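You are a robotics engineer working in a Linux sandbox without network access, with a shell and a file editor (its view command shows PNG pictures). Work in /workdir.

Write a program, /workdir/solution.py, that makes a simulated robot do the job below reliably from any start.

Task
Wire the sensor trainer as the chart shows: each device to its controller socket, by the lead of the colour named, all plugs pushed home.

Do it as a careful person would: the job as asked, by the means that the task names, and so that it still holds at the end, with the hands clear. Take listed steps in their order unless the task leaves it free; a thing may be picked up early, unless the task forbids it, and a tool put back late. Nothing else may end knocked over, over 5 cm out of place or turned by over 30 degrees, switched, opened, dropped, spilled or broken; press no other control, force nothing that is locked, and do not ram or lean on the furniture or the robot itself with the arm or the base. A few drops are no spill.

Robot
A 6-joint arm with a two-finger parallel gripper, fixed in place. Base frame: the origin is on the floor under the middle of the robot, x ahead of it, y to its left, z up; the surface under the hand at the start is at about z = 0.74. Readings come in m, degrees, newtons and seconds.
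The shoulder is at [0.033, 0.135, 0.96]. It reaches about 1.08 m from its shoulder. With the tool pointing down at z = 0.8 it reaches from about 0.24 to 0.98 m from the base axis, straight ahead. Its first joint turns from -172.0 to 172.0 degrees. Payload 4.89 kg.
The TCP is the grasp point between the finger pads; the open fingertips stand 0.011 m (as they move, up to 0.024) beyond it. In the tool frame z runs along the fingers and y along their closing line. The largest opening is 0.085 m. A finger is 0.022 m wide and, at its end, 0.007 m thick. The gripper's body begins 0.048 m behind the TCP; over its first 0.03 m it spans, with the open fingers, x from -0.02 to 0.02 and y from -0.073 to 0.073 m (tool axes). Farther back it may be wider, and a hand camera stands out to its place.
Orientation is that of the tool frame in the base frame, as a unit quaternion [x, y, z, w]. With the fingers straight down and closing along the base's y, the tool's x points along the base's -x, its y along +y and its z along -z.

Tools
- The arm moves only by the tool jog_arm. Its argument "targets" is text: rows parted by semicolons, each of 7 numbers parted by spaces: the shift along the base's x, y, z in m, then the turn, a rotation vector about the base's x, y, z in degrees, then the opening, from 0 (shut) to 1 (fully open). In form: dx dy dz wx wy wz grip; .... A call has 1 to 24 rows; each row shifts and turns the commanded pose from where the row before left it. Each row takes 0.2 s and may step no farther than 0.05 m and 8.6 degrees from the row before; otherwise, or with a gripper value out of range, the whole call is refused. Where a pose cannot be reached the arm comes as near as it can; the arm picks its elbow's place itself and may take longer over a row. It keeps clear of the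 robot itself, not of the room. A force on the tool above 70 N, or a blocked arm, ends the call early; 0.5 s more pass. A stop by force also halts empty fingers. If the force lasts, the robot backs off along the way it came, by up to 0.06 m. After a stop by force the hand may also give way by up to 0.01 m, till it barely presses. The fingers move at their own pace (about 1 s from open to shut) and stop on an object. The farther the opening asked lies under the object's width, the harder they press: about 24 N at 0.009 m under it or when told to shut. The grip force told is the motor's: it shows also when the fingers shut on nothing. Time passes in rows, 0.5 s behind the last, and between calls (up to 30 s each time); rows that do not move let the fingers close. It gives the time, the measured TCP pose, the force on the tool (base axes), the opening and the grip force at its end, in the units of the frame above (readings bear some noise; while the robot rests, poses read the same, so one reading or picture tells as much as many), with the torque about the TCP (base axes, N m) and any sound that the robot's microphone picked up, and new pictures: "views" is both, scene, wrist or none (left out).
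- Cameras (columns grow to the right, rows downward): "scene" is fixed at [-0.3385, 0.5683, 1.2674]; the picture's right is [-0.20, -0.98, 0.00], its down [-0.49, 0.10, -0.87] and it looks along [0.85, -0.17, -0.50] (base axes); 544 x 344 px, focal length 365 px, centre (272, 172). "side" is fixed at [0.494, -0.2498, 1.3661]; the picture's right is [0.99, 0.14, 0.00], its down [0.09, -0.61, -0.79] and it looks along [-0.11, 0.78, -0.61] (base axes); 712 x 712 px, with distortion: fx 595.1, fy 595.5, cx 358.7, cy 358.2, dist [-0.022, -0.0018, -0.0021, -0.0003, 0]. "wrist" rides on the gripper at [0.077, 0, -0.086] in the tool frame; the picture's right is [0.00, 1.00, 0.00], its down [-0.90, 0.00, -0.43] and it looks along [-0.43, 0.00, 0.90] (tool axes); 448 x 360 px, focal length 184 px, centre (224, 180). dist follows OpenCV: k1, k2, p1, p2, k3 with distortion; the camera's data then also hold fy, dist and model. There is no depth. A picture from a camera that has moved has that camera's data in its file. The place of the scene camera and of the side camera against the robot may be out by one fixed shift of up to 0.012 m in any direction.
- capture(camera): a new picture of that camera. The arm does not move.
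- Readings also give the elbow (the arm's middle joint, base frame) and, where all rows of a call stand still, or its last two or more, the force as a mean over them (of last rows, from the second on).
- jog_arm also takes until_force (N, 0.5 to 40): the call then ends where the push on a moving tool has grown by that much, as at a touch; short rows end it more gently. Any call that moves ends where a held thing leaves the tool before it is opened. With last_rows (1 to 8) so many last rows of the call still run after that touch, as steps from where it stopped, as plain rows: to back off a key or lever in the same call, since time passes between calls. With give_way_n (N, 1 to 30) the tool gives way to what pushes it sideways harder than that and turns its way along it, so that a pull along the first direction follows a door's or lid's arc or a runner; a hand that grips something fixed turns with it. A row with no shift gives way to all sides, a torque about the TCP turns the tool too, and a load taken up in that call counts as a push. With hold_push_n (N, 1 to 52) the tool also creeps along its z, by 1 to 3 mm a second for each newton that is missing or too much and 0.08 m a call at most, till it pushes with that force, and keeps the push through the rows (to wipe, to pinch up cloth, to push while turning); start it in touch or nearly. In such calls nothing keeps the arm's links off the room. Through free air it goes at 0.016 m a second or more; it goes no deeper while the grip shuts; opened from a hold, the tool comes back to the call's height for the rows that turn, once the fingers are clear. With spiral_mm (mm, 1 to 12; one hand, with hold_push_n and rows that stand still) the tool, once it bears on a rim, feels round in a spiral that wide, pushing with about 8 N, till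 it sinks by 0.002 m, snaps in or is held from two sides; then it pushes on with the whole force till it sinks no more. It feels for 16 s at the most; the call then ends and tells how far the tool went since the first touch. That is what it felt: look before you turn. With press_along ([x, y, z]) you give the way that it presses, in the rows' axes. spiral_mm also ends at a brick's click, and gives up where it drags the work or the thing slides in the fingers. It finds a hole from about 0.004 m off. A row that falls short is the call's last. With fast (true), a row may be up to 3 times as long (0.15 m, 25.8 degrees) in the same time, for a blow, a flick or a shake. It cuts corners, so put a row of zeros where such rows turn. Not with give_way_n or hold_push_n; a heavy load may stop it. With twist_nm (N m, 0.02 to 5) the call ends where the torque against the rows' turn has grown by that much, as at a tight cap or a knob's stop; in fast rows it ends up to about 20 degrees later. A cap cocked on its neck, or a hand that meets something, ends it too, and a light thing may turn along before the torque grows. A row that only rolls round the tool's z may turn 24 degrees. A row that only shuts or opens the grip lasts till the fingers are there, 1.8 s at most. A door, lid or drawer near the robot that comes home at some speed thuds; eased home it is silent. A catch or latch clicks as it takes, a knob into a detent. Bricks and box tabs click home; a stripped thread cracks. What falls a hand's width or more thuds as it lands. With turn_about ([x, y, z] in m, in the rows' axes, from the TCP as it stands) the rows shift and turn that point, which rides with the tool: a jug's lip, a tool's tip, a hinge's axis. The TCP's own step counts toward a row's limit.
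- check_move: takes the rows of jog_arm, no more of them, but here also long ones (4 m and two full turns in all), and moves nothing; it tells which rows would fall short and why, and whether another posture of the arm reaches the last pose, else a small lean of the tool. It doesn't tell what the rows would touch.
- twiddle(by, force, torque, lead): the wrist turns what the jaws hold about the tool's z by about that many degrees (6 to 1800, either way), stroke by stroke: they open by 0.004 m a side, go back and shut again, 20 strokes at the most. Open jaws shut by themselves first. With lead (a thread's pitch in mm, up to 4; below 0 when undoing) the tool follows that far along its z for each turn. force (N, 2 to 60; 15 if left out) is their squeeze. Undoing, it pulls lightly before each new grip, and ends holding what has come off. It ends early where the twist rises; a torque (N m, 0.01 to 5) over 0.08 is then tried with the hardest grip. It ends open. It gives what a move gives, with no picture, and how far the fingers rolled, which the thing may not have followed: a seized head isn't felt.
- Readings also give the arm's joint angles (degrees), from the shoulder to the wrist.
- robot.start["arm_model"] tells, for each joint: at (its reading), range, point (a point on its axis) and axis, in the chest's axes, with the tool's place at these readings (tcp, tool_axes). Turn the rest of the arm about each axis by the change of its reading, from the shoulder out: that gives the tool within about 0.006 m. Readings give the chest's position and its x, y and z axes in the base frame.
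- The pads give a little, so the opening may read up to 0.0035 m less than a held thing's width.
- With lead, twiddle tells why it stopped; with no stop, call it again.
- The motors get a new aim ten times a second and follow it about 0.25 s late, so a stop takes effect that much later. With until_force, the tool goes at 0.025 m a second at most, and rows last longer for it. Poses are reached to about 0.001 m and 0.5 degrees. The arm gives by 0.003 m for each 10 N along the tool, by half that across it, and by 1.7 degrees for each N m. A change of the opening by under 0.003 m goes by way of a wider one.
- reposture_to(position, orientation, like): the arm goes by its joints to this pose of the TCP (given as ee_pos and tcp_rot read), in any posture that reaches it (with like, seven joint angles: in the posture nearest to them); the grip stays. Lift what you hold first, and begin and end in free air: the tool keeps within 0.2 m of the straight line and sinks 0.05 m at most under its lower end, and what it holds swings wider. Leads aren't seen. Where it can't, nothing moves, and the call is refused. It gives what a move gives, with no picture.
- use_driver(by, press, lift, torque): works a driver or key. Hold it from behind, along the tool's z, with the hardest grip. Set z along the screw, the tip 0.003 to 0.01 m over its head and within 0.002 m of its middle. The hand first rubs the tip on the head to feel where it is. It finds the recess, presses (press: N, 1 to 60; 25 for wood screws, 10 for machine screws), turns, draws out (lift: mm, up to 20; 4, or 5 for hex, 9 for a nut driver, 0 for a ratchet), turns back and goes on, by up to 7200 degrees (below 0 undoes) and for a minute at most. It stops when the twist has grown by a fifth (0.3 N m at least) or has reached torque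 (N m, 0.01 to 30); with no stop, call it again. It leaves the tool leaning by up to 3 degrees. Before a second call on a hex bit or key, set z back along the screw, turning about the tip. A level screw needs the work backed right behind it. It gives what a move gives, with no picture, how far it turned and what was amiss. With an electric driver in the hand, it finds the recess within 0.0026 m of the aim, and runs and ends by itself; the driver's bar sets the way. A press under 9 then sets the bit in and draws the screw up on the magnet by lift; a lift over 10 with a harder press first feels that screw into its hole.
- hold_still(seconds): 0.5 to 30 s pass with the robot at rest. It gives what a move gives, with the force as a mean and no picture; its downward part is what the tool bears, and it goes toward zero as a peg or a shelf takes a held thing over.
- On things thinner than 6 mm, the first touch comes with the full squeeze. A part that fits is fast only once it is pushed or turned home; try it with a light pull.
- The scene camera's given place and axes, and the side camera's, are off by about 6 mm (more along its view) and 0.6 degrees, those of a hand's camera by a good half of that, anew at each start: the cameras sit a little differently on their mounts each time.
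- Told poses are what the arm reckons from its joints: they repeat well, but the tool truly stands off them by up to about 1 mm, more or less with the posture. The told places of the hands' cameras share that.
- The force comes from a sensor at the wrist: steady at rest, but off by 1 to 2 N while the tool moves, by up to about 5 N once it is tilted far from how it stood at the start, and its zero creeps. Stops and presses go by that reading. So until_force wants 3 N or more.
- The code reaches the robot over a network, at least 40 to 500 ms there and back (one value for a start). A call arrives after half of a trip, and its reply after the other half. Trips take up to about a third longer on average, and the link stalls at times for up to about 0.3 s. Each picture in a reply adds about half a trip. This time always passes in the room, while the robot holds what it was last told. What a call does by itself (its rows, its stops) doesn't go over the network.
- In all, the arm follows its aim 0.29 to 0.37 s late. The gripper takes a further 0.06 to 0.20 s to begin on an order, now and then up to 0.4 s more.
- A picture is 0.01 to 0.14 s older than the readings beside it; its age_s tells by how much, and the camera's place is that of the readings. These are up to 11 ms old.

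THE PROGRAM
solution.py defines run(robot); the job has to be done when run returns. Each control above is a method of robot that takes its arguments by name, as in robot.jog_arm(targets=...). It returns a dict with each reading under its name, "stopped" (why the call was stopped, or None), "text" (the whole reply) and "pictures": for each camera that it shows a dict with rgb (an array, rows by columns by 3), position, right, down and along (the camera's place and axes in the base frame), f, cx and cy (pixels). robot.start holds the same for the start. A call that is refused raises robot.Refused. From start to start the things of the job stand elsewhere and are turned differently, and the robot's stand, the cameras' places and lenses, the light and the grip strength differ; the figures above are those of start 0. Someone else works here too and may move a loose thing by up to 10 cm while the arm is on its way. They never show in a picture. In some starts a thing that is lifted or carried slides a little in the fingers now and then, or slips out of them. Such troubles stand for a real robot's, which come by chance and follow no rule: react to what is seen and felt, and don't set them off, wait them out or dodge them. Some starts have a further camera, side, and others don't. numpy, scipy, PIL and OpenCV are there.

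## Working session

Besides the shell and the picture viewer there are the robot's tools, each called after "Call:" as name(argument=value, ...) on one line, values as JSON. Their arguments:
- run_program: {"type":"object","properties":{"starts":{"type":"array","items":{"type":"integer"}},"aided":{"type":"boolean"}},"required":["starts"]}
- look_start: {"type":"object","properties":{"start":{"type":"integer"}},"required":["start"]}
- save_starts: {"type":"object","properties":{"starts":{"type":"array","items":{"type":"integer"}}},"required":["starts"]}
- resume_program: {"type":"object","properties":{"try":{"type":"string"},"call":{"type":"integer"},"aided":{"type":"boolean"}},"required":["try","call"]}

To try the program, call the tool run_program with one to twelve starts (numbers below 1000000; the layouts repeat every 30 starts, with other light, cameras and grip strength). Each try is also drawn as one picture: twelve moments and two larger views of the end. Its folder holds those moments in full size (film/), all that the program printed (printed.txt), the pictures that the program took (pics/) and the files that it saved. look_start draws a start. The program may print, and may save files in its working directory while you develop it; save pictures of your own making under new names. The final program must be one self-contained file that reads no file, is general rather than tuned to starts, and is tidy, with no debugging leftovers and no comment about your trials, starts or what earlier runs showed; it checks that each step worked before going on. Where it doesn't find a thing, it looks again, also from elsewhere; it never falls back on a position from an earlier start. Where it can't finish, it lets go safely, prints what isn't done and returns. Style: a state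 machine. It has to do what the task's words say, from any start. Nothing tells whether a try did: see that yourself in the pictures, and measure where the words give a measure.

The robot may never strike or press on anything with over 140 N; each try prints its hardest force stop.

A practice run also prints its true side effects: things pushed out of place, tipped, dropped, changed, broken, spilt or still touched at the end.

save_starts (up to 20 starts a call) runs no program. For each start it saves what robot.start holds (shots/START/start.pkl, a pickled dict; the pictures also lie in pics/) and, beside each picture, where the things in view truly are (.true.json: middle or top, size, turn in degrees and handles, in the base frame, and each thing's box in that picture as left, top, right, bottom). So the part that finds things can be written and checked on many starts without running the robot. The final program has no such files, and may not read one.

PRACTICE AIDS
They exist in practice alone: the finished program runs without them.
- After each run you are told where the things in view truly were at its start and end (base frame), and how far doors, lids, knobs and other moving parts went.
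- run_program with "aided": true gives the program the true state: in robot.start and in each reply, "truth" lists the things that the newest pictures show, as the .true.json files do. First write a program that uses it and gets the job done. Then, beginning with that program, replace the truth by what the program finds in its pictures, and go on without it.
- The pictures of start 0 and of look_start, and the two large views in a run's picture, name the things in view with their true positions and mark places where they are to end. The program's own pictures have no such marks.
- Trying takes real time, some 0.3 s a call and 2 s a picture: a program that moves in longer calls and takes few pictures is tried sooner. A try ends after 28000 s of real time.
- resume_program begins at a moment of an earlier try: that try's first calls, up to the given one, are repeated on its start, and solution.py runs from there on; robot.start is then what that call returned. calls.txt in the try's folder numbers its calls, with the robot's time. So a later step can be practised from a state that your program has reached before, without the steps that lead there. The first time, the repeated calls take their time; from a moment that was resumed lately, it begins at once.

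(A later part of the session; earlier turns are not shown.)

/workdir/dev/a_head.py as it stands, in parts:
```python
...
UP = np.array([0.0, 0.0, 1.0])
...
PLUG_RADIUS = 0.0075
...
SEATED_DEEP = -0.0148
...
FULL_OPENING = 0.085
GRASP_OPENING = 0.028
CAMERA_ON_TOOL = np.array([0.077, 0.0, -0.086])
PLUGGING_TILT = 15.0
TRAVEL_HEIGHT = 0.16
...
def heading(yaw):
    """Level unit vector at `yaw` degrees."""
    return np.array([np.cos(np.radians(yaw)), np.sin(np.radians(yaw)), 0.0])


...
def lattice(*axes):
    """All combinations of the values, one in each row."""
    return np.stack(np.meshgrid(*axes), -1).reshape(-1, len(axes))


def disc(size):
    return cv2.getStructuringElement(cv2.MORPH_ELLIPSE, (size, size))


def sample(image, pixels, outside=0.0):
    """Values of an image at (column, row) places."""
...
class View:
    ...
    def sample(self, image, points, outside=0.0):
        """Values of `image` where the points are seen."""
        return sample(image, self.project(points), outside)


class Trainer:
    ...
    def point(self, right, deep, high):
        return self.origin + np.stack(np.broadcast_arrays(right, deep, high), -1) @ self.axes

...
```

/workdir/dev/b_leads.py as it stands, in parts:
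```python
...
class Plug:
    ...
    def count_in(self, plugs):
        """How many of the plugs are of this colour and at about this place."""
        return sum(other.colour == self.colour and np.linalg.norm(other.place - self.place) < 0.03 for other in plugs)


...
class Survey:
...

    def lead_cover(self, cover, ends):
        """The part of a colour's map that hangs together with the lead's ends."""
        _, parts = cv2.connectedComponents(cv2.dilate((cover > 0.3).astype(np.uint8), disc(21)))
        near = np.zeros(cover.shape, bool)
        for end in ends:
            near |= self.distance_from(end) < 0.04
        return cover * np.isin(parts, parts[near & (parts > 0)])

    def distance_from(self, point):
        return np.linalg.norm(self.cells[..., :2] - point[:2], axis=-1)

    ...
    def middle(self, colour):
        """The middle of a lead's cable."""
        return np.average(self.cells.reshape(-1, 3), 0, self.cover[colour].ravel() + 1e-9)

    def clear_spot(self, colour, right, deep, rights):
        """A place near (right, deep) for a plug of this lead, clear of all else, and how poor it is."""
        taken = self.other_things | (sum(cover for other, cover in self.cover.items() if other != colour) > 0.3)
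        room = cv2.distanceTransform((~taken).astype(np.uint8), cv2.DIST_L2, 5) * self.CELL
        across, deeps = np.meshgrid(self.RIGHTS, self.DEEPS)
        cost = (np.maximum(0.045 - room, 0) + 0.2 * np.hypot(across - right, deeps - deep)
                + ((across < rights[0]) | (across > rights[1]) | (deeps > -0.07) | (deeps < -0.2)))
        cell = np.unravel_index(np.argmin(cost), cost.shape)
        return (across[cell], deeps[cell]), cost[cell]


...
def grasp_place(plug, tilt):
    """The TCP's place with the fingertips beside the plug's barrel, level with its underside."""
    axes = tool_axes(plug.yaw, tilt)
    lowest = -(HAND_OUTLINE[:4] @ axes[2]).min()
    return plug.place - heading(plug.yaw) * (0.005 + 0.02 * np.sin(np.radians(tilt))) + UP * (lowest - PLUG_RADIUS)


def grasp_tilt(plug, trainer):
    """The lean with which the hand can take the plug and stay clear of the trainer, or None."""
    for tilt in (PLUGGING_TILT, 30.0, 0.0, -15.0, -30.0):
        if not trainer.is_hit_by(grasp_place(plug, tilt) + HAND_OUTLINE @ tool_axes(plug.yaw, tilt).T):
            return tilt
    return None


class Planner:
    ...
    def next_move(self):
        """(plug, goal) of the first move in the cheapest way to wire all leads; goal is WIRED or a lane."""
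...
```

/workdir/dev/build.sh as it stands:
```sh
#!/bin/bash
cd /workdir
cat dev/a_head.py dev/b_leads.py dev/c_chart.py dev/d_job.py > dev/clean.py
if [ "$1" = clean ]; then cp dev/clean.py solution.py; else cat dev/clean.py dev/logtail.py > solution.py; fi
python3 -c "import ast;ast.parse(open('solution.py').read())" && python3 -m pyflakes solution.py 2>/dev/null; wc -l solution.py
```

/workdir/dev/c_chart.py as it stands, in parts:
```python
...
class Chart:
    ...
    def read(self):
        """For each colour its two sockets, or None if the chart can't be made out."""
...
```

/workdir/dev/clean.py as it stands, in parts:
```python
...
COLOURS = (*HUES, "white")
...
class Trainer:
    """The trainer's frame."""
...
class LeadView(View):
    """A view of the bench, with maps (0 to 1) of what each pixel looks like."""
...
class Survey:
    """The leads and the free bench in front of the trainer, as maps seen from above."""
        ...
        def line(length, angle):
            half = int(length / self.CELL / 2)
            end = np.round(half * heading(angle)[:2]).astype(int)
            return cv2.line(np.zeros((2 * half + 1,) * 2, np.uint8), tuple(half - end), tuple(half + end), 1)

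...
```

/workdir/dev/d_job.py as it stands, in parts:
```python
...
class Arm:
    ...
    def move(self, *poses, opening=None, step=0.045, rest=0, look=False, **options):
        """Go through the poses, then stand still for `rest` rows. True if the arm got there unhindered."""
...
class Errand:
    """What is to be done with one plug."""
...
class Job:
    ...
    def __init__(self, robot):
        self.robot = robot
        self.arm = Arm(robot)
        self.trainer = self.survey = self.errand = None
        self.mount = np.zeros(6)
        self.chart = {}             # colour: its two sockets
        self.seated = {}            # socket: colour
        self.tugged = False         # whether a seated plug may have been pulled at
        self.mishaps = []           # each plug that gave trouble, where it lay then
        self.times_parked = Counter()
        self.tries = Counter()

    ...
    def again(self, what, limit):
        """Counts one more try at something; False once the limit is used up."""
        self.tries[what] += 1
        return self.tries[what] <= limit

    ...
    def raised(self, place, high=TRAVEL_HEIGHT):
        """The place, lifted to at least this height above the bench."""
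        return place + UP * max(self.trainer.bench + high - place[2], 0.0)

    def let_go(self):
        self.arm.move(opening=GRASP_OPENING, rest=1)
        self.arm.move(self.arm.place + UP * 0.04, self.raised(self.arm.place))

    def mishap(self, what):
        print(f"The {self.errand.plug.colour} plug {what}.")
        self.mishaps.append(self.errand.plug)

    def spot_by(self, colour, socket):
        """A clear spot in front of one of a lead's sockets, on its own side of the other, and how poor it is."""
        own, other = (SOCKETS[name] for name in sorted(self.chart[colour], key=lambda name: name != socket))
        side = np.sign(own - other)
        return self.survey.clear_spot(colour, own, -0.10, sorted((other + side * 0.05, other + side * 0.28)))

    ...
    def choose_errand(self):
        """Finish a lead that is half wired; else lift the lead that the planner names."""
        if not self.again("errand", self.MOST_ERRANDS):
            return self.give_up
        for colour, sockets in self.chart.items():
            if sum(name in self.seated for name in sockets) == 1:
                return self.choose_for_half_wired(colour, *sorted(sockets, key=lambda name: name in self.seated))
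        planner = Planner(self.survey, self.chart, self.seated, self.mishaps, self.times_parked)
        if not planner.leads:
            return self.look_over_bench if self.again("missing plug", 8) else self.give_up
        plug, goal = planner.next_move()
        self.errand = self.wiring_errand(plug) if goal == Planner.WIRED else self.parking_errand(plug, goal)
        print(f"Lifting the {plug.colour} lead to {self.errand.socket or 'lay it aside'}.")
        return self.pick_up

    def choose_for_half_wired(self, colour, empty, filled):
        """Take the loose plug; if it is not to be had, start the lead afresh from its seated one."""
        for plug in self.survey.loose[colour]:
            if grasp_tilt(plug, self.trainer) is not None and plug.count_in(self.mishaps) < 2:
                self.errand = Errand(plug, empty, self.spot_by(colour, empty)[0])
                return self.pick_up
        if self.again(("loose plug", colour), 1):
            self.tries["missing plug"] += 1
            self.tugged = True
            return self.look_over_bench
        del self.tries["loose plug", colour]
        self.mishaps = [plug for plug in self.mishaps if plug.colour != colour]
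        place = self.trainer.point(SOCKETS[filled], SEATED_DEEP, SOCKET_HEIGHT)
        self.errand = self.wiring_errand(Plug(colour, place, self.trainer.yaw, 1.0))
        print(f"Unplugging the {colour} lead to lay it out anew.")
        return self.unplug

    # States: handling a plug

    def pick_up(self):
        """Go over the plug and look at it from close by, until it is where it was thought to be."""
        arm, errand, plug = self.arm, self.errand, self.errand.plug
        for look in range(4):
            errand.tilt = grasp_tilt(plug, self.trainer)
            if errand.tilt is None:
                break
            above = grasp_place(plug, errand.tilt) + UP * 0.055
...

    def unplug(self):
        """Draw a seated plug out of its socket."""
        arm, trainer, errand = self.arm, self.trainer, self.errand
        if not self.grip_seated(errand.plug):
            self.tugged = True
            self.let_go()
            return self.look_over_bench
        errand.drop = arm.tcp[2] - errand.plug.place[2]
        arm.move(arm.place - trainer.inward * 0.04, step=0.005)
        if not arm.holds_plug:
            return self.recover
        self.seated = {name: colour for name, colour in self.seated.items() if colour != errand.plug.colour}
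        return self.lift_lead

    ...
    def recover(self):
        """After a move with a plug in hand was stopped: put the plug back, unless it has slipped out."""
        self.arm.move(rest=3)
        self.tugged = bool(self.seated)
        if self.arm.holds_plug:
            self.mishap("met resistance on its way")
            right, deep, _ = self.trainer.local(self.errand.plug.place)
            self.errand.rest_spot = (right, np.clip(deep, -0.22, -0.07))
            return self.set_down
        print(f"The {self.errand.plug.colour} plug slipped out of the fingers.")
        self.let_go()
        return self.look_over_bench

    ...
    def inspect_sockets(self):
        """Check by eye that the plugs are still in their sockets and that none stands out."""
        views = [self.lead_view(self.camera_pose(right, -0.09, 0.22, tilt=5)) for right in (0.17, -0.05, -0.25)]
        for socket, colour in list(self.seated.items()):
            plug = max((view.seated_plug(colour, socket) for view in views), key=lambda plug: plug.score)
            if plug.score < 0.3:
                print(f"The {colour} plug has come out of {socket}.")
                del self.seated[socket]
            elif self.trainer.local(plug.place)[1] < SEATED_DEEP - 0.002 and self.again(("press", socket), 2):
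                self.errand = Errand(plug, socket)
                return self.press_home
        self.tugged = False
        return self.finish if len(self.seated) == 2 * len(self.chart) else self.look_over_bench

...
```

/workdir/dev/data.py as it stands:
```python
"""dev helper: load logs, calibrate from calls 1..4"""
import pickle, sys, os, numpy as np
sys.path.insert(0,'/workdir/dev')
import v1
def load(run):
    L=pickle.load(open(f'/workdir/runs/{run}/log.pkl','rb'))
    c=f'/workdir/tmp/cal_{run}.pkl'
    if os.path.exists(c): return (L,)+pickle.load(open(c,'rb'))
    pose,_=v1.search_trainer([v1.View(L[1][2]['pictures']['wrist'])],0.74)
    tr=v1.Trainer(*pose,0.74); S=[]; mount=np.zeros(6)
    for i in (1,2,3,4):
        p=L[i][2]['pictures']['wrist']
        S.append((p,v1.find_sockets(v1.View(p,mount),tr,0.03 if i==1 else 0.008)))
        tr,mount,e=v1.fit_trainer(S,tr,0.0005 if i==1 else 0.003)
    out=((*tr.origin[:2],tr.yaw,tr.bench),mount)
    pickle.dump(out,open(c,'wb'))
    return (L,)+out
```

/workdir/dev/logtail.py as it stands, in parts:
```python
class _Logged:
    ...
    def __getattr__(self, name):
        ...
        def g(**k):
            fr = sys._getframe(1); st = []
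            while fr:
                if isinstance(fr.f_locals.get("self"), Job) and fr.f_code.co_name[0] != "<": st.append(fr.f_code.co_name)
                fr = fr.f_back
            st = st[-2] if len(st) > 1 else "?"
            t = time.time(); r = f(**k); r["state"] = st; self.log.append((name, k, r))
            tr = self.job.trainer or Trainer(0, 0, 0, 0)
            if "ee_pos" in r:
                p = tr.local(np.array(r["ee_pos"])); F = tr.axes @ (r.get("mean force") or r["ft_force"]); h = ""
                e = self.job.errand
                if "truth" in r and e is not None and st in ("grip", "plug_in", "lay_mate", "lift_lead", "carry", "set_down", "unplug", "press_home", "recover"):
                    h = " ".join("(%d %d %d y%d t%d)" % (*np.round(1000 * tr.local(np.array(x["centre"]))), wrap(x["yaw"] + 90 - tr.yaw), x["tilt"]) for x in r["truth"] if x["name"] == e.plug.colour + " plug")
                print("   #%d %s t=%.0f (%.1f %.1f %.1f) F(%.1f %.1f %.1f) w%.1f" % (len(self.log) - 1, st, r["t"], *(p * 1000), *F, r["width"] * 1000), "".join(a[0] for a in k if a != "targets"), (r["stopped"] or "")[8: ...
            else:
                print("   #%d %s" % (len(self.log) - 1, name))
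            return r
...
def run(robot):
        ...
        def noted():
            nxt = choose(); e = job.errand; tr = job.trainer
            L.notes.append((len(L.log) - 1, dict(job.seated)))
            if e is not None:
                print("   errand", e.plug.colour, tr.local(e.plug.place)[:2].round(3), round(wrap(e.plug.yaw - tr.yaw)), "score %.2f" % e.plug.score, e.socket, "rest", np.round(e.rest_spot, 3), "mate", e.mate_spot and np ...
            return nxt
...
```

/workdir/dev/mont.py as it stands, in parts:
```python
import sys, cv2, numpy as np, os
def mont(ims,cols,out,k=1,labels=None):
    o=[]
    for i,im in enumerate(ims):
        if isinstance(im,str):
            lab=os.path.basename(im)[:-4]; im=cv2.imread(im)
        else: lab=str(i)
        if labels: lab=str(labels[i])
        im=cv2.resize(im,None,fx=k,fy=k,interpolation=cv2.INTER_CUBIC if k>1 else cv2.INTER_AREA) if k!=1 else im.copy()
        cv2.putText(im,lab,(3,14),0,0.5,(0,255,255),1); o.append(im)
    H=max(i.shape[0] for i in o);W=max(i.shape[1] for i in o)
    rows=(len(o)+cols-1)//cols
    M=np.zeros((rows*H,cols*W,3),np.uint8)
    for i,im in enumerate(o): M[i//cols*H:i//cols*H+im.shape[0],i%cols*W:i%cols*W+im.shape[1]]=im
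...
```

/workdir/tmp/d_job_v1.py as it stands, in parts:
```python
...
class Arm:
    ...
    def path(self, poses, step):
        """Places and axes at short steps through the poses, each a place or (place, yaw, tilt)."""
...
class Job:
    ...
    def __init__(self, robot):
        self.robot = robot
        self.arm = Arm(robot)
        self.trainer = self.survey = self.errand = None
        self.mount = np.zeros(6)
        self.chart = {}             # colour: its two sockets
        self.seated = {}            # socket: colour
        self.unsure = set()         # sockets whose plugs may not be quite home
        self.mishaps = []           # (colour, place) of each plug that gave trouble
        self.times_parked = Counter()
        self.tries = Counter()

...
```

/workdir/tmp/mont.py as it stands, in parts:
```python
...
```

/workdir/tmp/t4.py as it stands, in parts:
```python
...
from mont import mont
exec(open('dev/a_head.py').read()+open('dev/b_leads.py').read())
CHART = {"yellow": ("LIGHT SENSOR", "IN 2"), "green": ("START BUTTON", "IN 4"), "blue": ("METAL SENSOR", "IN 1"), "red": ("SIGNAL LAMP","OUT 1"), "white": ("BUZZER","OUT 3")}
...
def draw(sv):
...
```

View /workdir/tmp/m.png

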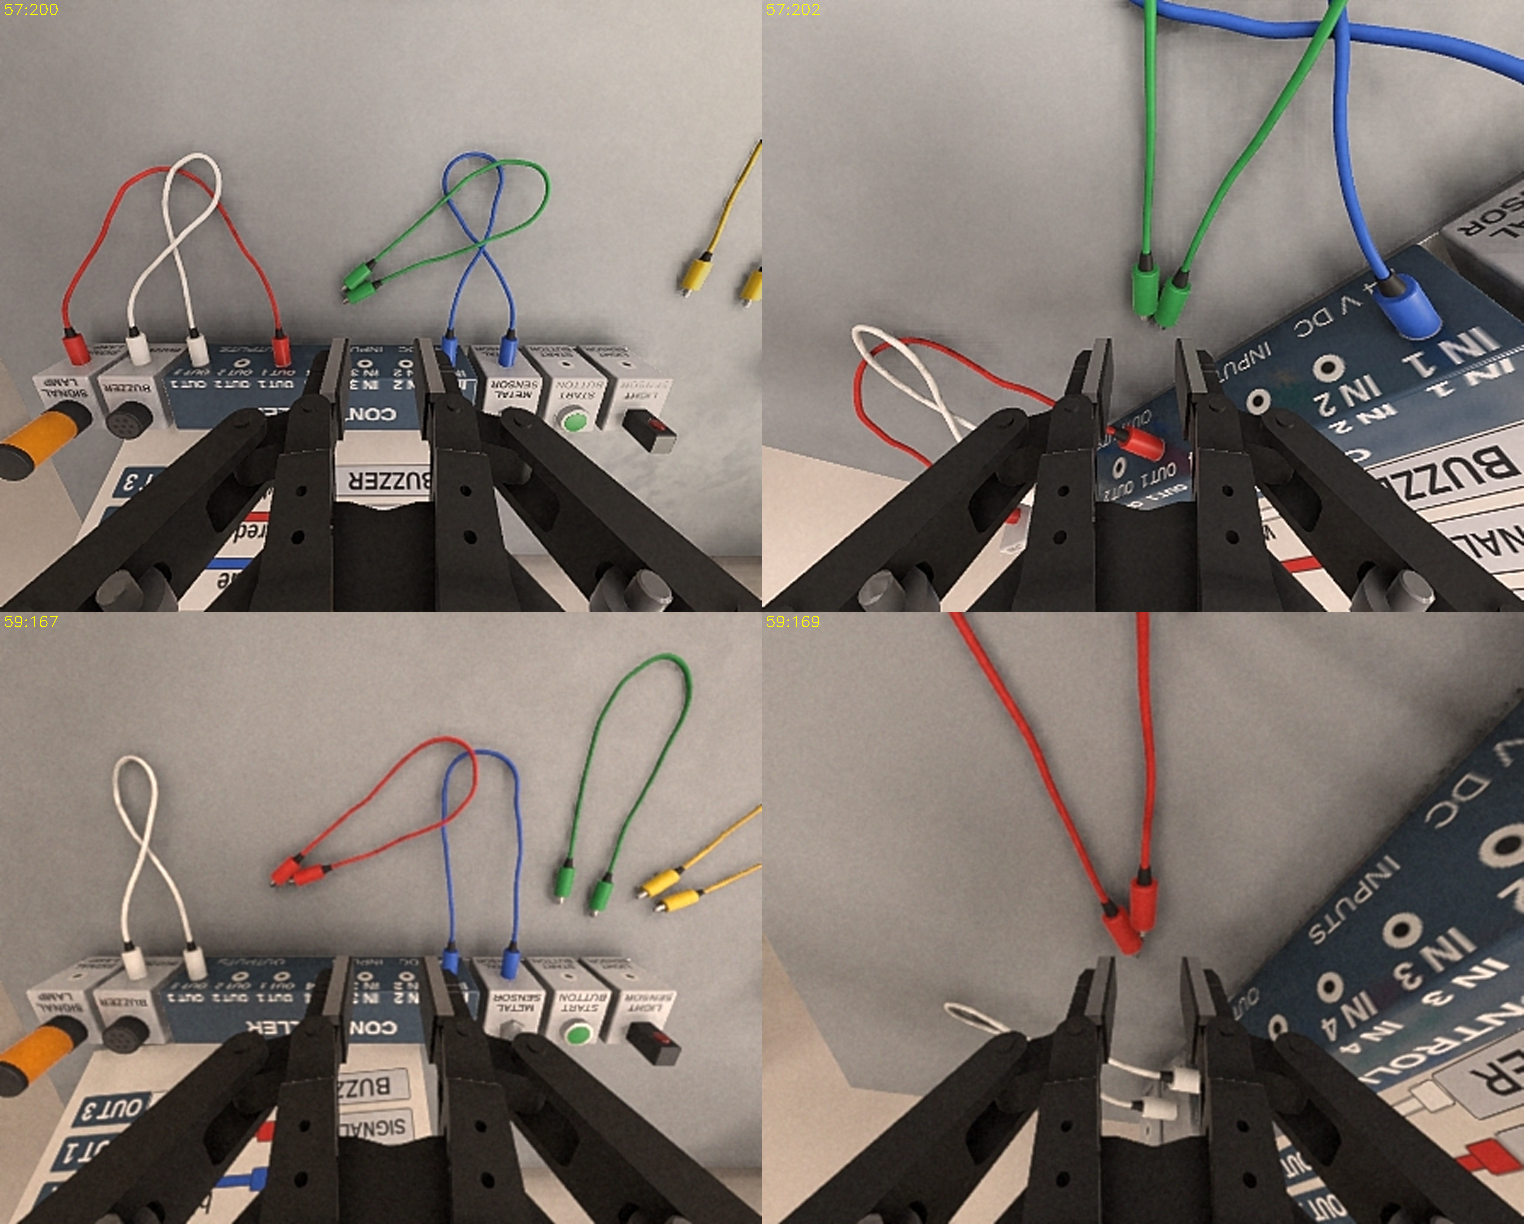

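```bash
cd /workdir; for s in 51 53; do echo == $s; grep -B2 -A3 "CHAOS half" runs/014_start$s/trace.txt | cut -c1-170; tail -22 runs/014_start$s/trace.txt | grep seated | tr '\n' ';' | sed 's/    seated//g'; echo; done; cat runs/012_start*/trace.txt | grep "^    seated" | awk '{v=$NF; $NF=""; $(NF-1)=""; n[$0]++; s[$0]+=v; if(!($0 in mn)||v<mn[$0])mn[$0]=v; if(!($0 in mx)||v>mx[$0])mx[$0]=v} END{for(k in n) print k, n[k], s[k]/n[k], mn[k], mx[k]}'
```

```text
== 51
   #75 plug_in t=201 (-126.7 -45.1 66.9) F(0.7 -0.1 -0.7) w14.4    (-190 -113 7 y0 t90) (-126 -34 48 y0 t91)
   #76 plug_in t=204 (-125.6 -31.0 68.0) F(0.9 2.5 -0.9) w14.4 u in row 10: the force on the tool changed by as much as was ask  (-197 -108 7 y6 t90) (-125 -20 49 y0 t92)
CHAOS half seated 0.0069 None
   #77 plug_in t=209 (-125.6 -25.3 67.9) F(3.6 7.9 -0.1) w14.4 hp  snap (-201 -105 7 y10 t90) (-125 -15 49 y0 t93)
The blue plug is in IN 1.
   #78 plug_in t=211 (-125.6 -25.3 67.9) F(0.8 0.1 -0.7) w28.1    (-201 -105 7 y10 t90) (-125 -15 49 y0 t93)
--
   #280 plug_in t=702 (41.7 -45.4 70.6) F(0.7 -0.1 -1.1) w13.7    (249 -13 50 y0 t91) (42 -36 51 y179 t90)
   #281 plug_in t=704 (42.1 -32.5 69.7) F(3.2 0.4 -3.4) w14.1 u in row 9: the force on the tool changed by as much as was aske  (249 -13 50 y0 t91) (43 -23 50 y-179 t90)
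CHAOS half seated 0.0094 None
   #282 plug_in t=710 (42.4 -25.8 69.5) F(3.3 9.0 -3.4) w14.1 hp  snap (249 -13 50 y0 t91) (43 -16 50 y178 t90)
The red plug is in OUT 1.
   #283 plug_in t=712 (41.7 -26.1 69.6) F(0.5 0.1 -0.8) w27.7    (249 -13 50 y0 t91) (43 -16 50 y178 t90)
 IN 1 0.86 -16.3; IN 1 0.84 -16.3; METAL SENSOR 0.86 -14.3; METAL SENSOR 0.93 -14.8; LIGHT SENSOR 0.93 -14.8; IN 2 0.94 -14.3; IN 2 0.82 -15.3; START BUTTON 0.98 -15.3; IN 4 0.80 -13.8; IN 4 0.93 -14.3; BUZZER 0.95 -13.8; OUT 3 0.95 -13.8; OUT 3 0.82 -14.8; SIGNAL LAMP 0.90 -13.3; OUT 1 0.86 -16.3; OUT 1 0.90 -16.3;
== 53
   #71 plug_in t=188 (-125.5 -45.5 69.2) F(0.2 0.3 -0.3) w14.8    (-125 -37 50 y0 t90) (-186 -15 49 y0 t90)
   #72 plug_in t=190 (-126.6 -29.2 68.6) F(-1.0 2.0 -2.0) w14.4 u in row 11: the force on the tool changed by as much as was ask  (-126 -21 49 y0 t90) (-186 -15 49 y0 t90
CHAOS half seated 0.0091 None
   #73 plug_in t=196 (-126.1 -25.0 68.4) F(-3.0 9.6 -3.8) w14.4 hp  snap (-126 -17 49 y0 t90) (-186 -15 49 y0 t90)
The blue plug is in IN 1.
   #74 plug_in t=198 (-126.1 -25.0 68.4) F(-0.2 0.3 -0.3) w28.5    (-126 -17 49 y0 t90) (-186 -15 49 y0 t90)
--
   #164 plug_in t=423 (41.3 -45.6 69.9) F(0.1 0.2 -0.3) w14.8    (233 -121 6 y150 t90) (41 -36 50 y179 t90)
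   #165 plug_in t=426 (41.4 -30.5 69.3) F(0.3 2.2 -0.3) w14.4 u in row 10: the force on the tool changed by as much as was ask  (233 -121 6 y151 t90) (42 -21 50 y179 t88)
CHAOS half seated 0.0092 None
   #166 plug_in t=432 (41.6 -26.6 69.4) F(1.4 9.1 -2.6) w14.4 hp  snap (233 -122 6 y151 t90) (42 -17 50 y179 t89)
The red plug is in OUT 1.
   #167 plug_in t=434 (41.6 -26.6 69.4) F(0.3 0.4 -0.1) w28.1    (233 -122 6 y151 t90) (42 -17 50 y179 t89)
 METAL SENSOR 0.87 -14.3; METAL SENSOR 0.92 -14.8; IN 1 0.86 -14.8; IN 1 0.83 -16.3; BUZZER 0.96 -14.3; OUT 3 0.92 -13.3; OUT 3 0.81 -14.3; OUT 1 0.87 -15.8; OUT 1 0.89 -15.3; SIGNAL LAMP 0.90 -13.3; LIGHT SENSOR 0.94 -13.8; IN 2 0.94 -14.8; IN 2 0.82 -13.8; START BUTTON 0.80 -15.3; START BUTTON 0.99 -14.8; IN 4 0.79 -14.3; IN 4 0.91 -14.3;
seated START BUTTON   22 -14.9136 -16.3 -13.7
seated IN 1   24 -14.4125 -16.3 -12.8
seated BUZZER   12 -14.375 -15.3 -13.3
seated IN 4   23 -14.8565 -16.3 -13.3
seated OUT 3   24 -14.5708 -16.3 -13.3
seated LIGHT SENSOR   12 -14.7917 -16.8 -13.3
seated IN 2   24 -14.2167 -15.3 -12.8
seated METAL SENSOR   24 -14.9125 -15.8 -13.7
seated OUT 1   24 -14.6167 -15.8 -13.3
seated SIGNAL LAMP   12 -14.1833 -15.3 -13.3
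```

```bash
cd /workdir; cp dev/b_leads.py tmp/b_leads_v2.py; cp dev/d_job.py tmp/d_job_v2.py; python3 - <<'E'
import re
p='dev/b_leads.py'; s=open(p).read()
old=s[s.index('    def lead_cover(self'):s.index('    def distance_from')]
new='''    def lead_cover(self, cover, ends):
        """The part of a colour's map that hangs together with the lead's ends, or else its largest part."""
        _, parts = cv2.connectedComponents(cv2.dilate((cover > 0.3).astype(np.uint8), disc(21)))
        if not ends:
            return cover * (parts == np.argmax(np.bincount(parts.ravel(), (cover > 0.3).ravel())))
        near = np.min([self.distance_from(end) for end in ends], 0) < 0.04
        return cover * np.isin(parts, parts[near & (parts > 0)])

'''
s=s.replace(old,new)
old='''    def clear_spot(self, colour, right, deep, rights):
        """A place near (right, deep) for a plug of this lead, clear of all else, and how poor it is."""
'''
new='''    def cable_hold(self, plug):
        """Where the fingers have most room on the cable a little way from a plug, given like a plug; or None."""
        cable, taken = self.cover[plug.colour], (sum(self.cover.values()) + self.other_things).astype(np.float32)
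        places = self.cells[cable > 0.5]
        if not len(places):
            return None
        ways = plug.place - places

        def mean(image, yaw, across):
            offsets = lattice(np.linspace(-0.015, 0.015, 7), across) @ [heading(yaw), heading(yaw + 90)]
            local = self.trainer.local(places[:, None] + offsets)
            return sample(image, (local[..., :2] - (self.RIGHTS[0], self.DEEPS[0])) / self.CELL).mean(1)

        holds = []
        for yaw in range(-180, 180, 10):
            scores = (mean(cable, yaw, [0.0]) - 6 * mean(taken, yaw, np.outer([-1, 1], [0.008, 0.012, 0.016, 0.02]))
                      - 8 * np.linalg.norm(ways - 0.05 * heading(yaw), axis=1))
            best = np.argmax(scores)
            holds.append(Plug(plug.colour, places[best] + UP * (PLUG_RADIUS - 0.003), yaw, scores[best]))
        return max((hold for hold in holds if grasp_tilt(hold, self.trainer) is not None),
                   key=lambda hold: hold.score, default=None)

    def clear_spot(self, colour, right, deep, rights):
        """A place near (right, deep) for a plug, clear of all but the lead of this colour, and how poor it is."""
'''
assert old in s
s=s.replace(old,new)
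open(p,'w').write(s)

p='dev/d_job.py'; s=open(p).read()
def rep(a,b):
    global s
    assert s.count(a)==1,(s.count(a),a)
    s=s.replace(a,b)
rep('''        self.tugged = False         # whether a seated plug may have been pulled at
''','''        self.unsure = False         # whether the sockets need looking at
        self.strained = set()       # sockets whose plugs may have been pulled at
''')
s=s.replace('self.tugged','self.unsure')
rep('''        if not planner.leads:
            return self.look_over_bench if self.again("missing plug", 8) else self.give_up
        plug, goal = planner.next_move()
''','''        if not planner.leads:
            return self.choose_for_hidden
        plug, goal = planner.next_move()
        if not self.can_take(plug):
            self.errand = Errand(plug, None)
            return self.pull_free
''')
rep('''            if grasp_tilt(plug, self.trainer) is not None and plug.count_in(self.mishaps) < 2:
''','''            if self.can_take(plug):
''')
rep('''    def spot_by(self''','''    def can_take(self, plug):
        return grasp_tilt(plug, self.trainer) is not None and plug.count_in(self.mishaps) < 2

    def forget_mishaps(self, colour):
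        self.mishaps = [plug for plug in self.mishaps if plug.colour != colour]

    def spot_by(self''')
rep('''        self.mishaps = [plug for plug in self.mishaps if plug.colour != colour]
        place =''','''        self.forget_mishaps(colour)
        place =''')
rep('''    # States: handling a plug
''','''    def choose_for_hidden(self):
        """No plug of the leads that are left is in sight: look from elsewhere, and now and then shift a cable."""
        if not self.again("missing plug", 12):
            return self.give_up
        if self.tries["missing plug"] % 3:
            return self.look_over_bench
        colour = next(colour for colour in self.chart if colour not in self.seated.values())
        self.errand = Errand(Plug(colour, self.survey.middle(colour), self.trainer.yaw, 0.0), None)
        return self.pull_free

    # States: handling a plug
''')
rep('''    def unplug(self):''','''    def pull_free(self):
        """Take the cable behind a plug that the fingers can't get at, and lay that end on free bench."""
        arm, trainer, plug = self.arm, self.trainer, self.errand.plug
        hold = self.survey.cable_hold(plug)
        if hold is None:
            return self.look_over_bench
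        print(f"Drawing the {plug.colour} lead into the open by its cable.")
        self.forget_mishaps(plug.colour)
        right, deep, _ = trainer.local(plug.place)
        spot, _ = self.survey.clear_spot(None, right, deep - 0.03, (max(right - 0.1, -0.44), min(right + 0.1, 0.3)))
        tilt = grasp_tilt(hold, trainer)
        low = grasp_place(hold, tilt)
        goal = low + trainer.point(*spot, PLUG_RADIUS) - plug.place
        arm.move(self.raised(arm.place), (self.raised(low), hold.yaw, tilt), low + UP * 0.05, opening=CABLE_OPENING)
        arm.move(low - UP * 0.004, step=0.004, until_force=4)
        arm.move(arm.place + UP * 0.001)
        arm.move(opening=0.0, rest=1)
        if arm.move(low + UP * 0.05, goal + UP * 0.05, step=0.005, until_force=self.SNAG_FORCE):
            arm.move(goal + UP * 0.004, step=0.004, until_force=4)
        else:
            self.strained.update(self.seated)
        self.let_go()
        return self.look_over_bench

    def unplug(self):''')
rep('''            self.mishap("met resistance on its way")
''','''            self.mishap("met resistance on its way")
            self.strained.update(self.seated)
''')
rep('''            elif self.trainer.local(plug.place)[1] < SEATED_DEEP - 0.002 and self.again(("press", socket), 2):
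                self.errand = Errand(plug, socket)
                return self.press_home
''','''            elif socket in self.strained or (self.trainer.local(plug.place)[1] < SEATED_DEEP - 0.002
                                             and self.again(("press", socket), 2)):
                self.strained.discard(socket)
                self.errand = Errand(plug, socket)
                return self.press_home
''')
open(p,'w').write(s)
p='dev/a_head.py'; s=open(p).read()
rep('GRASP_OPENING = 0.028\n','GRASP_OPENING = 0.028\nCABLE_OPENING = 0.018\n')
open(p,'w').write(s)
E
cat dev/c_chart.py; cat tmp/t4.py
```

```text
# ---------------------------------------------------------------- reading the chart

def standardised(values):
    values = values - values.mean(-1, keepdims=True)
    return values / (np.linalg.norm(values, axis=-1, keepdims=True) + 1e-6)


def text_scores(labels, text, heights):
    """How well the text, in light bold capitals of a height (pixels) in this range, matches each label."""
    font = ImageFont.load_default(80)
    left, top, right, bottom = font.getbbox(text, stroke_width=2)
    middle = np.array([600, 120])
    canvas = Image.new("L", tuple(2 * middle))
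    ImageDraw.Draw(canvas).text(tuple(middle - ((left + right) / 2, (top + bottom) / 2)), text, 255, font,
                                stroke_width=2)
    letters = cv2.GaussianBlur(np.float32(canvas), (0, 0), 5.0)
    play = np.array([12, 8])
    size = labels[0].shape[::-1] - play
    cut = int(0.65 * size[0])
    scores = []
    for height, stretch in lattice(np.linspace(*heights, 8), np.arange(0.85, 1.25, 0.025)):
        scale = np.array([stretch, 1.0]) * height / (bottom - top)
        template = cv2.warpAffine(letters, np.column_stack([np.diag(scale), size / 2 - scale * middle]), size)
        # The end counts by itself, since some names differ in their last sign alone.
        scores.append([(cv2.matchTemplate(label[:, :cut + play[0]], template[:, :cut], cv2.TM_CCOEFF_NORMED)
                        + cv2.matchTemplate(label[:, cut:], template[:, cut:], cv2.TM_CCOEFF_NORMED)).max() / 2
                       for label in labels] if template[:, cut:].max() > 200 else np.zeros(len(labels)))
    return np.max(scores, 0)


def clear_reading(scores, names):
    """The best name for each row (scores: names by rows), if all are clear and no two are the same."""
    second, best = np.sort(scores, 0)[-2:]
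    chosen = [names[index] for index in np.argmax(scores, 0)]
    clear = np.all(best > 0.65) and np.all(best - second > 0.02) and len(set(chosen)) == len(chosen)
    return chosen if clear else None


class Chart:
    """The wiring chart, which leans back behind the trainer. Each row shows a device, a lead and a socket."""

    LEAN, MIDDLE_HEIGHT = 30.0, 0.131
    ROWS = (0.08, 0.04, 0.0, -0.04, -0.08)
    DEVICE_COLUMN, LEAD_COLUMN, SOCKET_COLUMN = -0.122, 0.03, 0.154
    LEAD_DROP = 0.004

    def __init__(self, view, trainer):
        self.view = view
        across, up = np.random.default_rng(0).uniform((-0.205, -0.105), (0.208, 0.1), (3000, 2)).T
        pattern, ink = self.on_sheet(across, up), self.ink(across, up)
        darkness = -cv2.GaussianBlur(view.rgb.min(2), (0, 0), 1.0)

        def scores(poses):
            some = slice(300 if len(poses) > 1000 else None)
            seen = view.sample(darkness, placed(pattern[some], poses, trainer.bench))
            return standardised(seen) @ standardised(ink[some])

        right, deep, turn = lattice(np.arange(-0.25, 0.25, 0.01), np.arange(0.1, 0.4, 0.01), np.arange(-20, 21, 4)).T
        poses = np.column_stack([trainer.point(right, deep, 0.0)[:, :2], trainer.yaw + turn])
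        pose, _ = best_pose(scores, poses, (0.004, 0.002, 0.002, 0.001, 0.001))
        self.foot = Trainer(*pose, trainer.bench)

    def ink(self, across, up):
        """How dark the sheet is at these places."""
        def box(column, half_width, half_height, drop=0.0):
            return np.any([(np.abs(across - column) < half_width) & (np.abs(up + drop - row) < half_height)
                           for row in self.ROWS], 0)

        lead = (box(self.LEAD_COLUMN, 0.06, 0.0045, self.LEAD_DROP)
                | box(self.LEAD_COLUMN - 0.069, 0.01, 0.009, self.LEAD_DROP)
                | box(self.LEAD_COLUMN + 0.069, 0.01, 0.009, self.LEAD_DROP))
        return (1.0 * box(self.SOCKET_COLUMN, 0.042, 0.015) - 0.5 * box(self.SOCKET_COLUMN, 0.031, 0.01) + 0.8 * lead
                + 0.1 * box(self.DEVICE_COLUMN, 0.072, 0.015) + 0.3 * box(self.DEVICE_COLUMN, 0.063, 0.006))

    def on_sheet(self, across, up):
        """(right, deep, high) from the chart's foot for places on the sheet."""
        lean = np.radians(self.LEAN)
        return np.stack(np.broadcast_arrays(across, up * np.sin(lean), self.MIDDLE_HEIGHT + up * np.cos(lean)), -1)

    def patch(self, across, up, width, height):
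        """An upright picture of a part of the sheet, two pixels to the millimetre."""
        places = self.on_sheet(across + np.arange(-width / 2, width / 2, 0.0005),
                               up - np.arange(-height / 2, height / 2, 0.0005)[:, None])
        return self.view.sample(self.view.rgb, self.foot.origin + places @ self.foot.axes)

    def colour_scores(self, row):
        """How well each of the leads' colours matches the line in a row."""
        paper = np.percentile(self.patch(self.LEAD_COLUMN, row, 0.1, 0.03), 75, (0, 1))
        line = np.median(self.patch(self.LEAD_COLUMN, row - self.LEAD_DROP, 0.1, 0.004), (0, 1))
        hue, saturation, _ = cv2.cvtColor((line / paper).astype(np.float32)[None, None], cv2.COLOR_RGB2HSV)[0, 0]
        coloured = ramp(saturation, 0.15, 0.35)
        return [coloured * ramp(abs(wrap(hue - own)), 45, 10) for own, _ in HUES.values()] + [1.0 - coloured]

    def read(self):
        """For each colour its two sockets, or None if the chart can't be made out."""
        devices = [-self.patch(self.DEVICE_COLUMN, row, 0.142, 0.026).mean(2) for row in self.ROWS]
        terminals = [self.patch(self.SOCKET_COLUMN, row, 0.08, 0.028).mean(2) for row in self.ROWS]
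        columns = (clear_reading(np.transpose([self.colour_scores(row) for row in self.ROWS]), COLOURS),
                   clear_reading([text_scores(devices, name, (22, 38)) for name in DEVICES], list(DEVICES)),
                   clear_reading([text_scores(terminals, name, (32, 48)) for name in CONTROLLER], list(CONTROLLER)))
        if None in columns:
            return None
        return {colour: (device, terminal) for colour, device, terminal in zip(*columns)}
import sys,time; sys.path.insert(0,'dev')
from data import load
from mont import mont
exec(open('dev/a_head.py').read()+open('dev/b_leads.py').read())
CHART = {"yellow": ("LIGHT SENSOR", "IN 2"), "green": ("START BUTTON", "IN 4"), "blue": ("METAL SENSOR", "IN 1"), "red": ("SIGNAL LAMP","OUT 1"), "white": ("BUZZER","OUT 3")}
PAL=np.array([(0,220,255),(0,200,0),(255,80,0),(0,0,255),(255,255,255)])
def draw(sv):
    M=np.dstack([sv.cover[c] for c in COLOURS])
    O=np.clip(M@PAL+sv.other_things[...,None]*70,0,255).astype(np.uint8)
    def px(p):
        l=sv.trainer.local(p); return (int((l[0]-sv.RIGHTS[0])/sv.CELL),int((l[1]-sv.DEEPS[0])/sv.CELL))
    for lo,up,p in sv.crossings(): cv2.circle(O,px(p),7,[int(x) for x in PAL[COLOURS.index(lo)]],1)
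    for c in COLOURS:
        for p in sv.loose[c]: cv2.line(O,px(p.place),px(p.place+0.025*heading(p.yaw)),(255,0,255),1)
    return O[::-1].copy()
if __name__=='__main__':
  ims=[];labs=[]
  for s in sys.argv[1:]:
    L,p,mount=load('007_start'+s); tr=Trainer(*p)
    t=time.time(); sv=Survey([LeadView(L[i][2]['pictures']['wrist'],mount,tr) for i in (5,6,7)],tr,{}); t1=time.time()
    pl=Planner(sv,CHART,{},[],Counter()); t2=time.time(); plug,goal=pl.next_move()
    print(s,plug.colour,tr.local(plug.place).round(2)[:2],goal,'lanes',pl.lanes[0],pl.lanes[-1],len(pl.lanes),'t',round(t1-t,1),round(t2-t1,1),round(time.time()-t2,1),{c[0]:[round(float(o+sum(a.values())),1) for _,o,a in g] for c,g in pl.grips.items()})
    ims.append(draw(sv)); labs.append(s)
  mont(ims,2,'tmp/a.png',1,labs)
```

```bash
cd /workdir; sed -i 's/np.all(best - second > 0.02)/np.all(best - second > 0.01)/' dev/c_chart.py; cat > tmp/t5.py <<'E'
import sys,pickle; sys.path.insert(0,'tmp')
from t4 import *
ims=[];labs=[]
for run,i,col in (('014_start57',199,'green'),('014_start59',166,'red'),('014_start50',57,'blue'),('014_start57',None,None),('014_start59',None,None),('014_start50',None,None),('014_start31',None,None),('014_start52',None,None)):
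    L=pickle.load(open(f'runs/{run}/log.pkl','rb')); p,mount,notes=pickle.load(open(f'runs/{run}/cal.pkl','rb')); tr=Trainer(*p)
    if i is None: i=notes[0][0]-2
    seated=dict(notes)[i+2]
    sv=Survey([LeadView(L[j][2]['pictures']['wrist'],mount,tr) for j in (i,i+1,i+2)],tr,seated)
    O=draw(sv)
    def px(p):
        l=tr.local(p); return (int((l[0]-sv.RIGHTS[0])/sv.CELL),O.shape[0]-1-int((l[1]-sv.DEEPS[0])/sv.CELL))
    for c in ([col] if col else COLOURS):
        for plug in sv.loose[c][:1 if col else 2]:
            t=time.time(); h=sv.cable_hold(plug); t=time.time()-t
            if h is None: print(run,c,'none'); continue
            for side in (-1,1):
                q=h.place+side*0.0125*heading(h.yaw+90)
                cv2.line(O,px(q-0.011*heading(h.yaw)),px(q+0.011*heading(h.yaw)),(255,255,0),3)
            right,deep,_=tr.local(plug.place)
            if col:
                spot,_=sv.clear_spot(None, right, deep - 0.03, (max(right - 0.1, -0.44), min(right + 0.1, 0.3)))
                cv2.arrowedLine(O,px(plug.place),px(tr.point(*spot,0)),(0,128,255),1)
            print(run,c,round(h.score,2),round(t,2),end='; ')
    print()
    ims.append(O); labs.append(run[-2:])
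mont(ims,2,'tmp/a.png',1.3,labs)
E
python3 tmp/t5.py
```

```text
014_start57 green 0.94 0.23; 
014_start59 red 0.9 0.21; 
014_start50 blue 0.93 0.19; 
014_start57 yellow 0.92 0.24; 014_start57 yellow 0.95 0.25; 014_start57 green 0.95 0.26; 014_start57 green 0.94 0.25; 014_start57 blue 0.86 0.23; 014_start57 blue 0.86 0.22; 014_start57 red 0.91 0.24; 014_start57 red 0.91 0.23; 014_start57 white 0.8 0.14; 014_start57 white 0.66 0.14; 
014_start59 yellow 0.92 0.25; 014_start59 yellow 0.91 0.25; 014_start59 green 0.89 0.23; 014_start59 green 0.88 0.24; 014_start59 blue 0.89 0.23; 014_start59 blue 0.84 0.23; 014_start59 red 0.83 0.23; 014_start59 red 0.78 0.23; 014_start59 white 0.95 0.23; 014_start59 white 0.95 0.22; 
014_start50 yellow 0.93 0.21; 014_start50 yellow 0.89 0.19; 014_start50 green 0.94 0.18; 014_start50 green 0.95 0.19; 014_start50 blue 0.8 0.2; 014_start50 blue 0.82 0.25; 014_start50 red 0.92 0.23; 014_start50 red 0.87 0.24; 014_start50 white 0.84 0.21; 014_start50 white 0.88 0.22; 
014_start31 yellow 0.84 0.22; 014_start31 yellow 0.78 0.23; 014_start31 green 0.94 0.22; 014_start31 green 0.88 0.23; 014_start31 blue 0.89 0.22; 014_start31 blue 0.94 0.21; 014_start31 red 0.71 0.17; 014_start31 red 0.6 0.17; 014_start31 white 0.59 0.18; 014_start31 white 0.94 0.18; 
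014_start52 yellow 0.95 0.22; 014_start52 yellow 0.96 0.22; 014_start52 green 0.9 0.2; 014_start52 green 0.91 0.19; 014_start52 blue 0.83 0.19; 014_start52 blue 0.86 0.2; 014_start52 red 0.86 0.19; 014_start52 red 0.9 0.2; 014_start52 white 0.89 0.18; 014_start52 white 0.88 0.17; 
```

View /workdir/tmp/a.png

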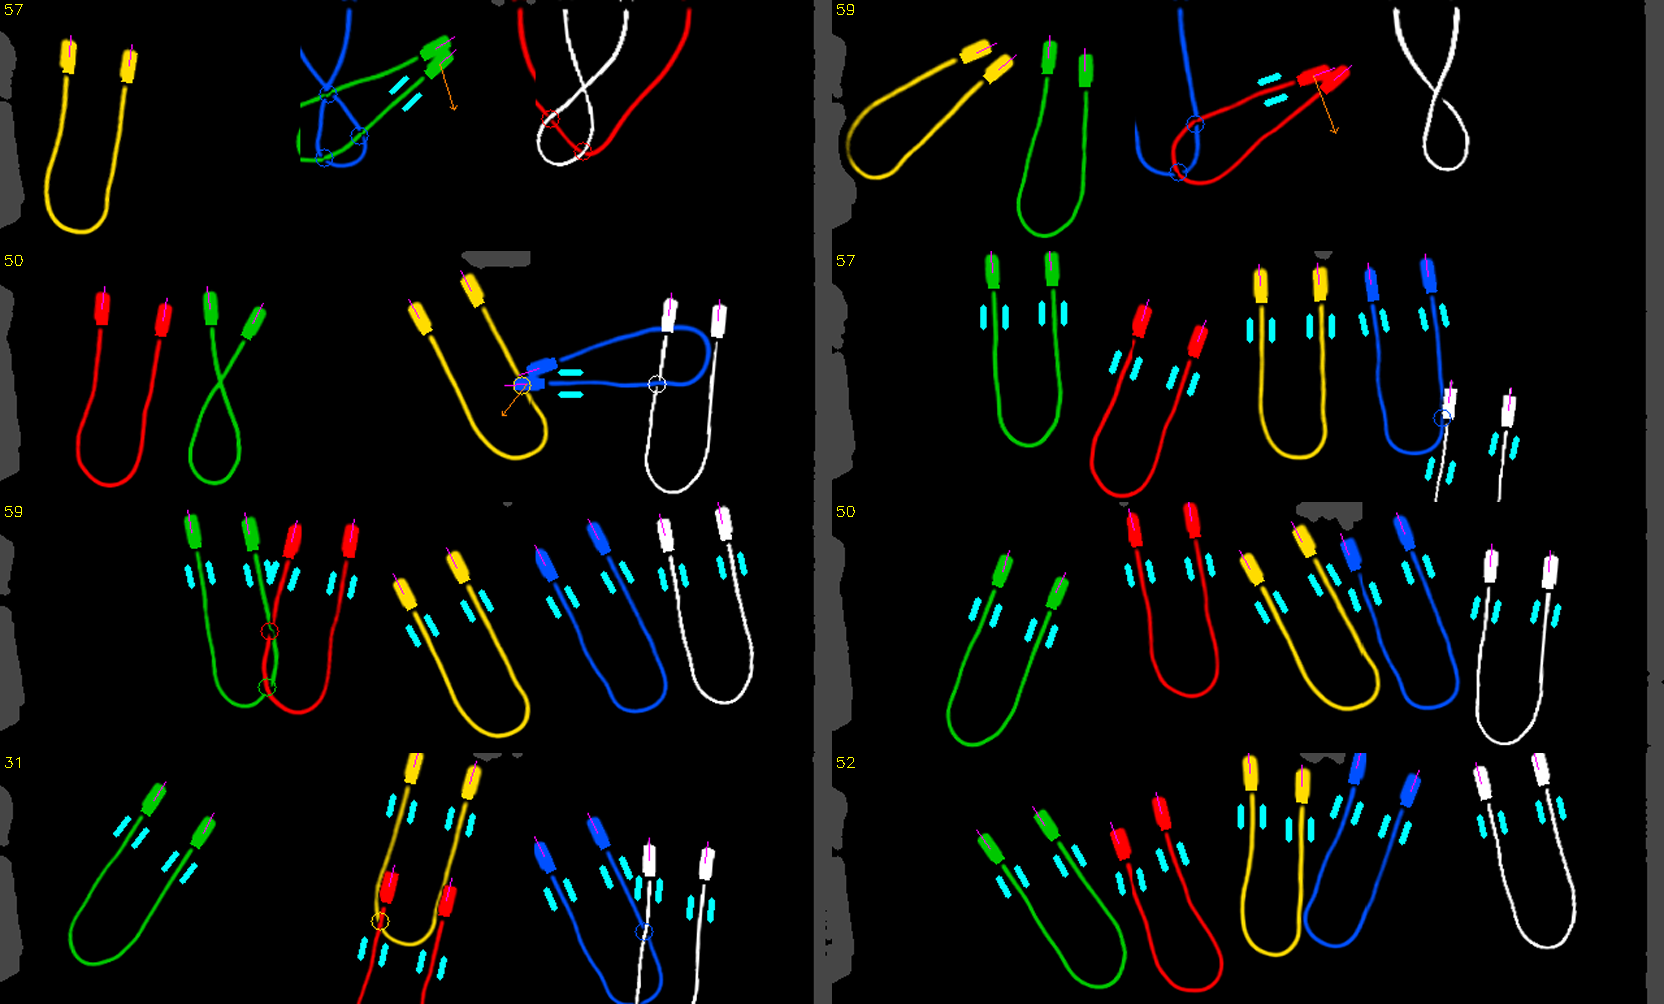

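```bash
cd /workdir; sed -i 's/"press_home", "recover"):/"press_home", "recover", "pull_free"):/' dev/logtail.py; python3 - <<'E'
p='/workdir/dev/logtail.py'; s=open(p).read()
s=s.replace('np.round(e.rest_spot, 3)','e.rest_spot and np.round(e.rest_spot, 3)')
open(p,'w').write(s)
E
dev/build.sh; cat dev/chaos.py >> solution.py
```

```text
1337 solution.py
```

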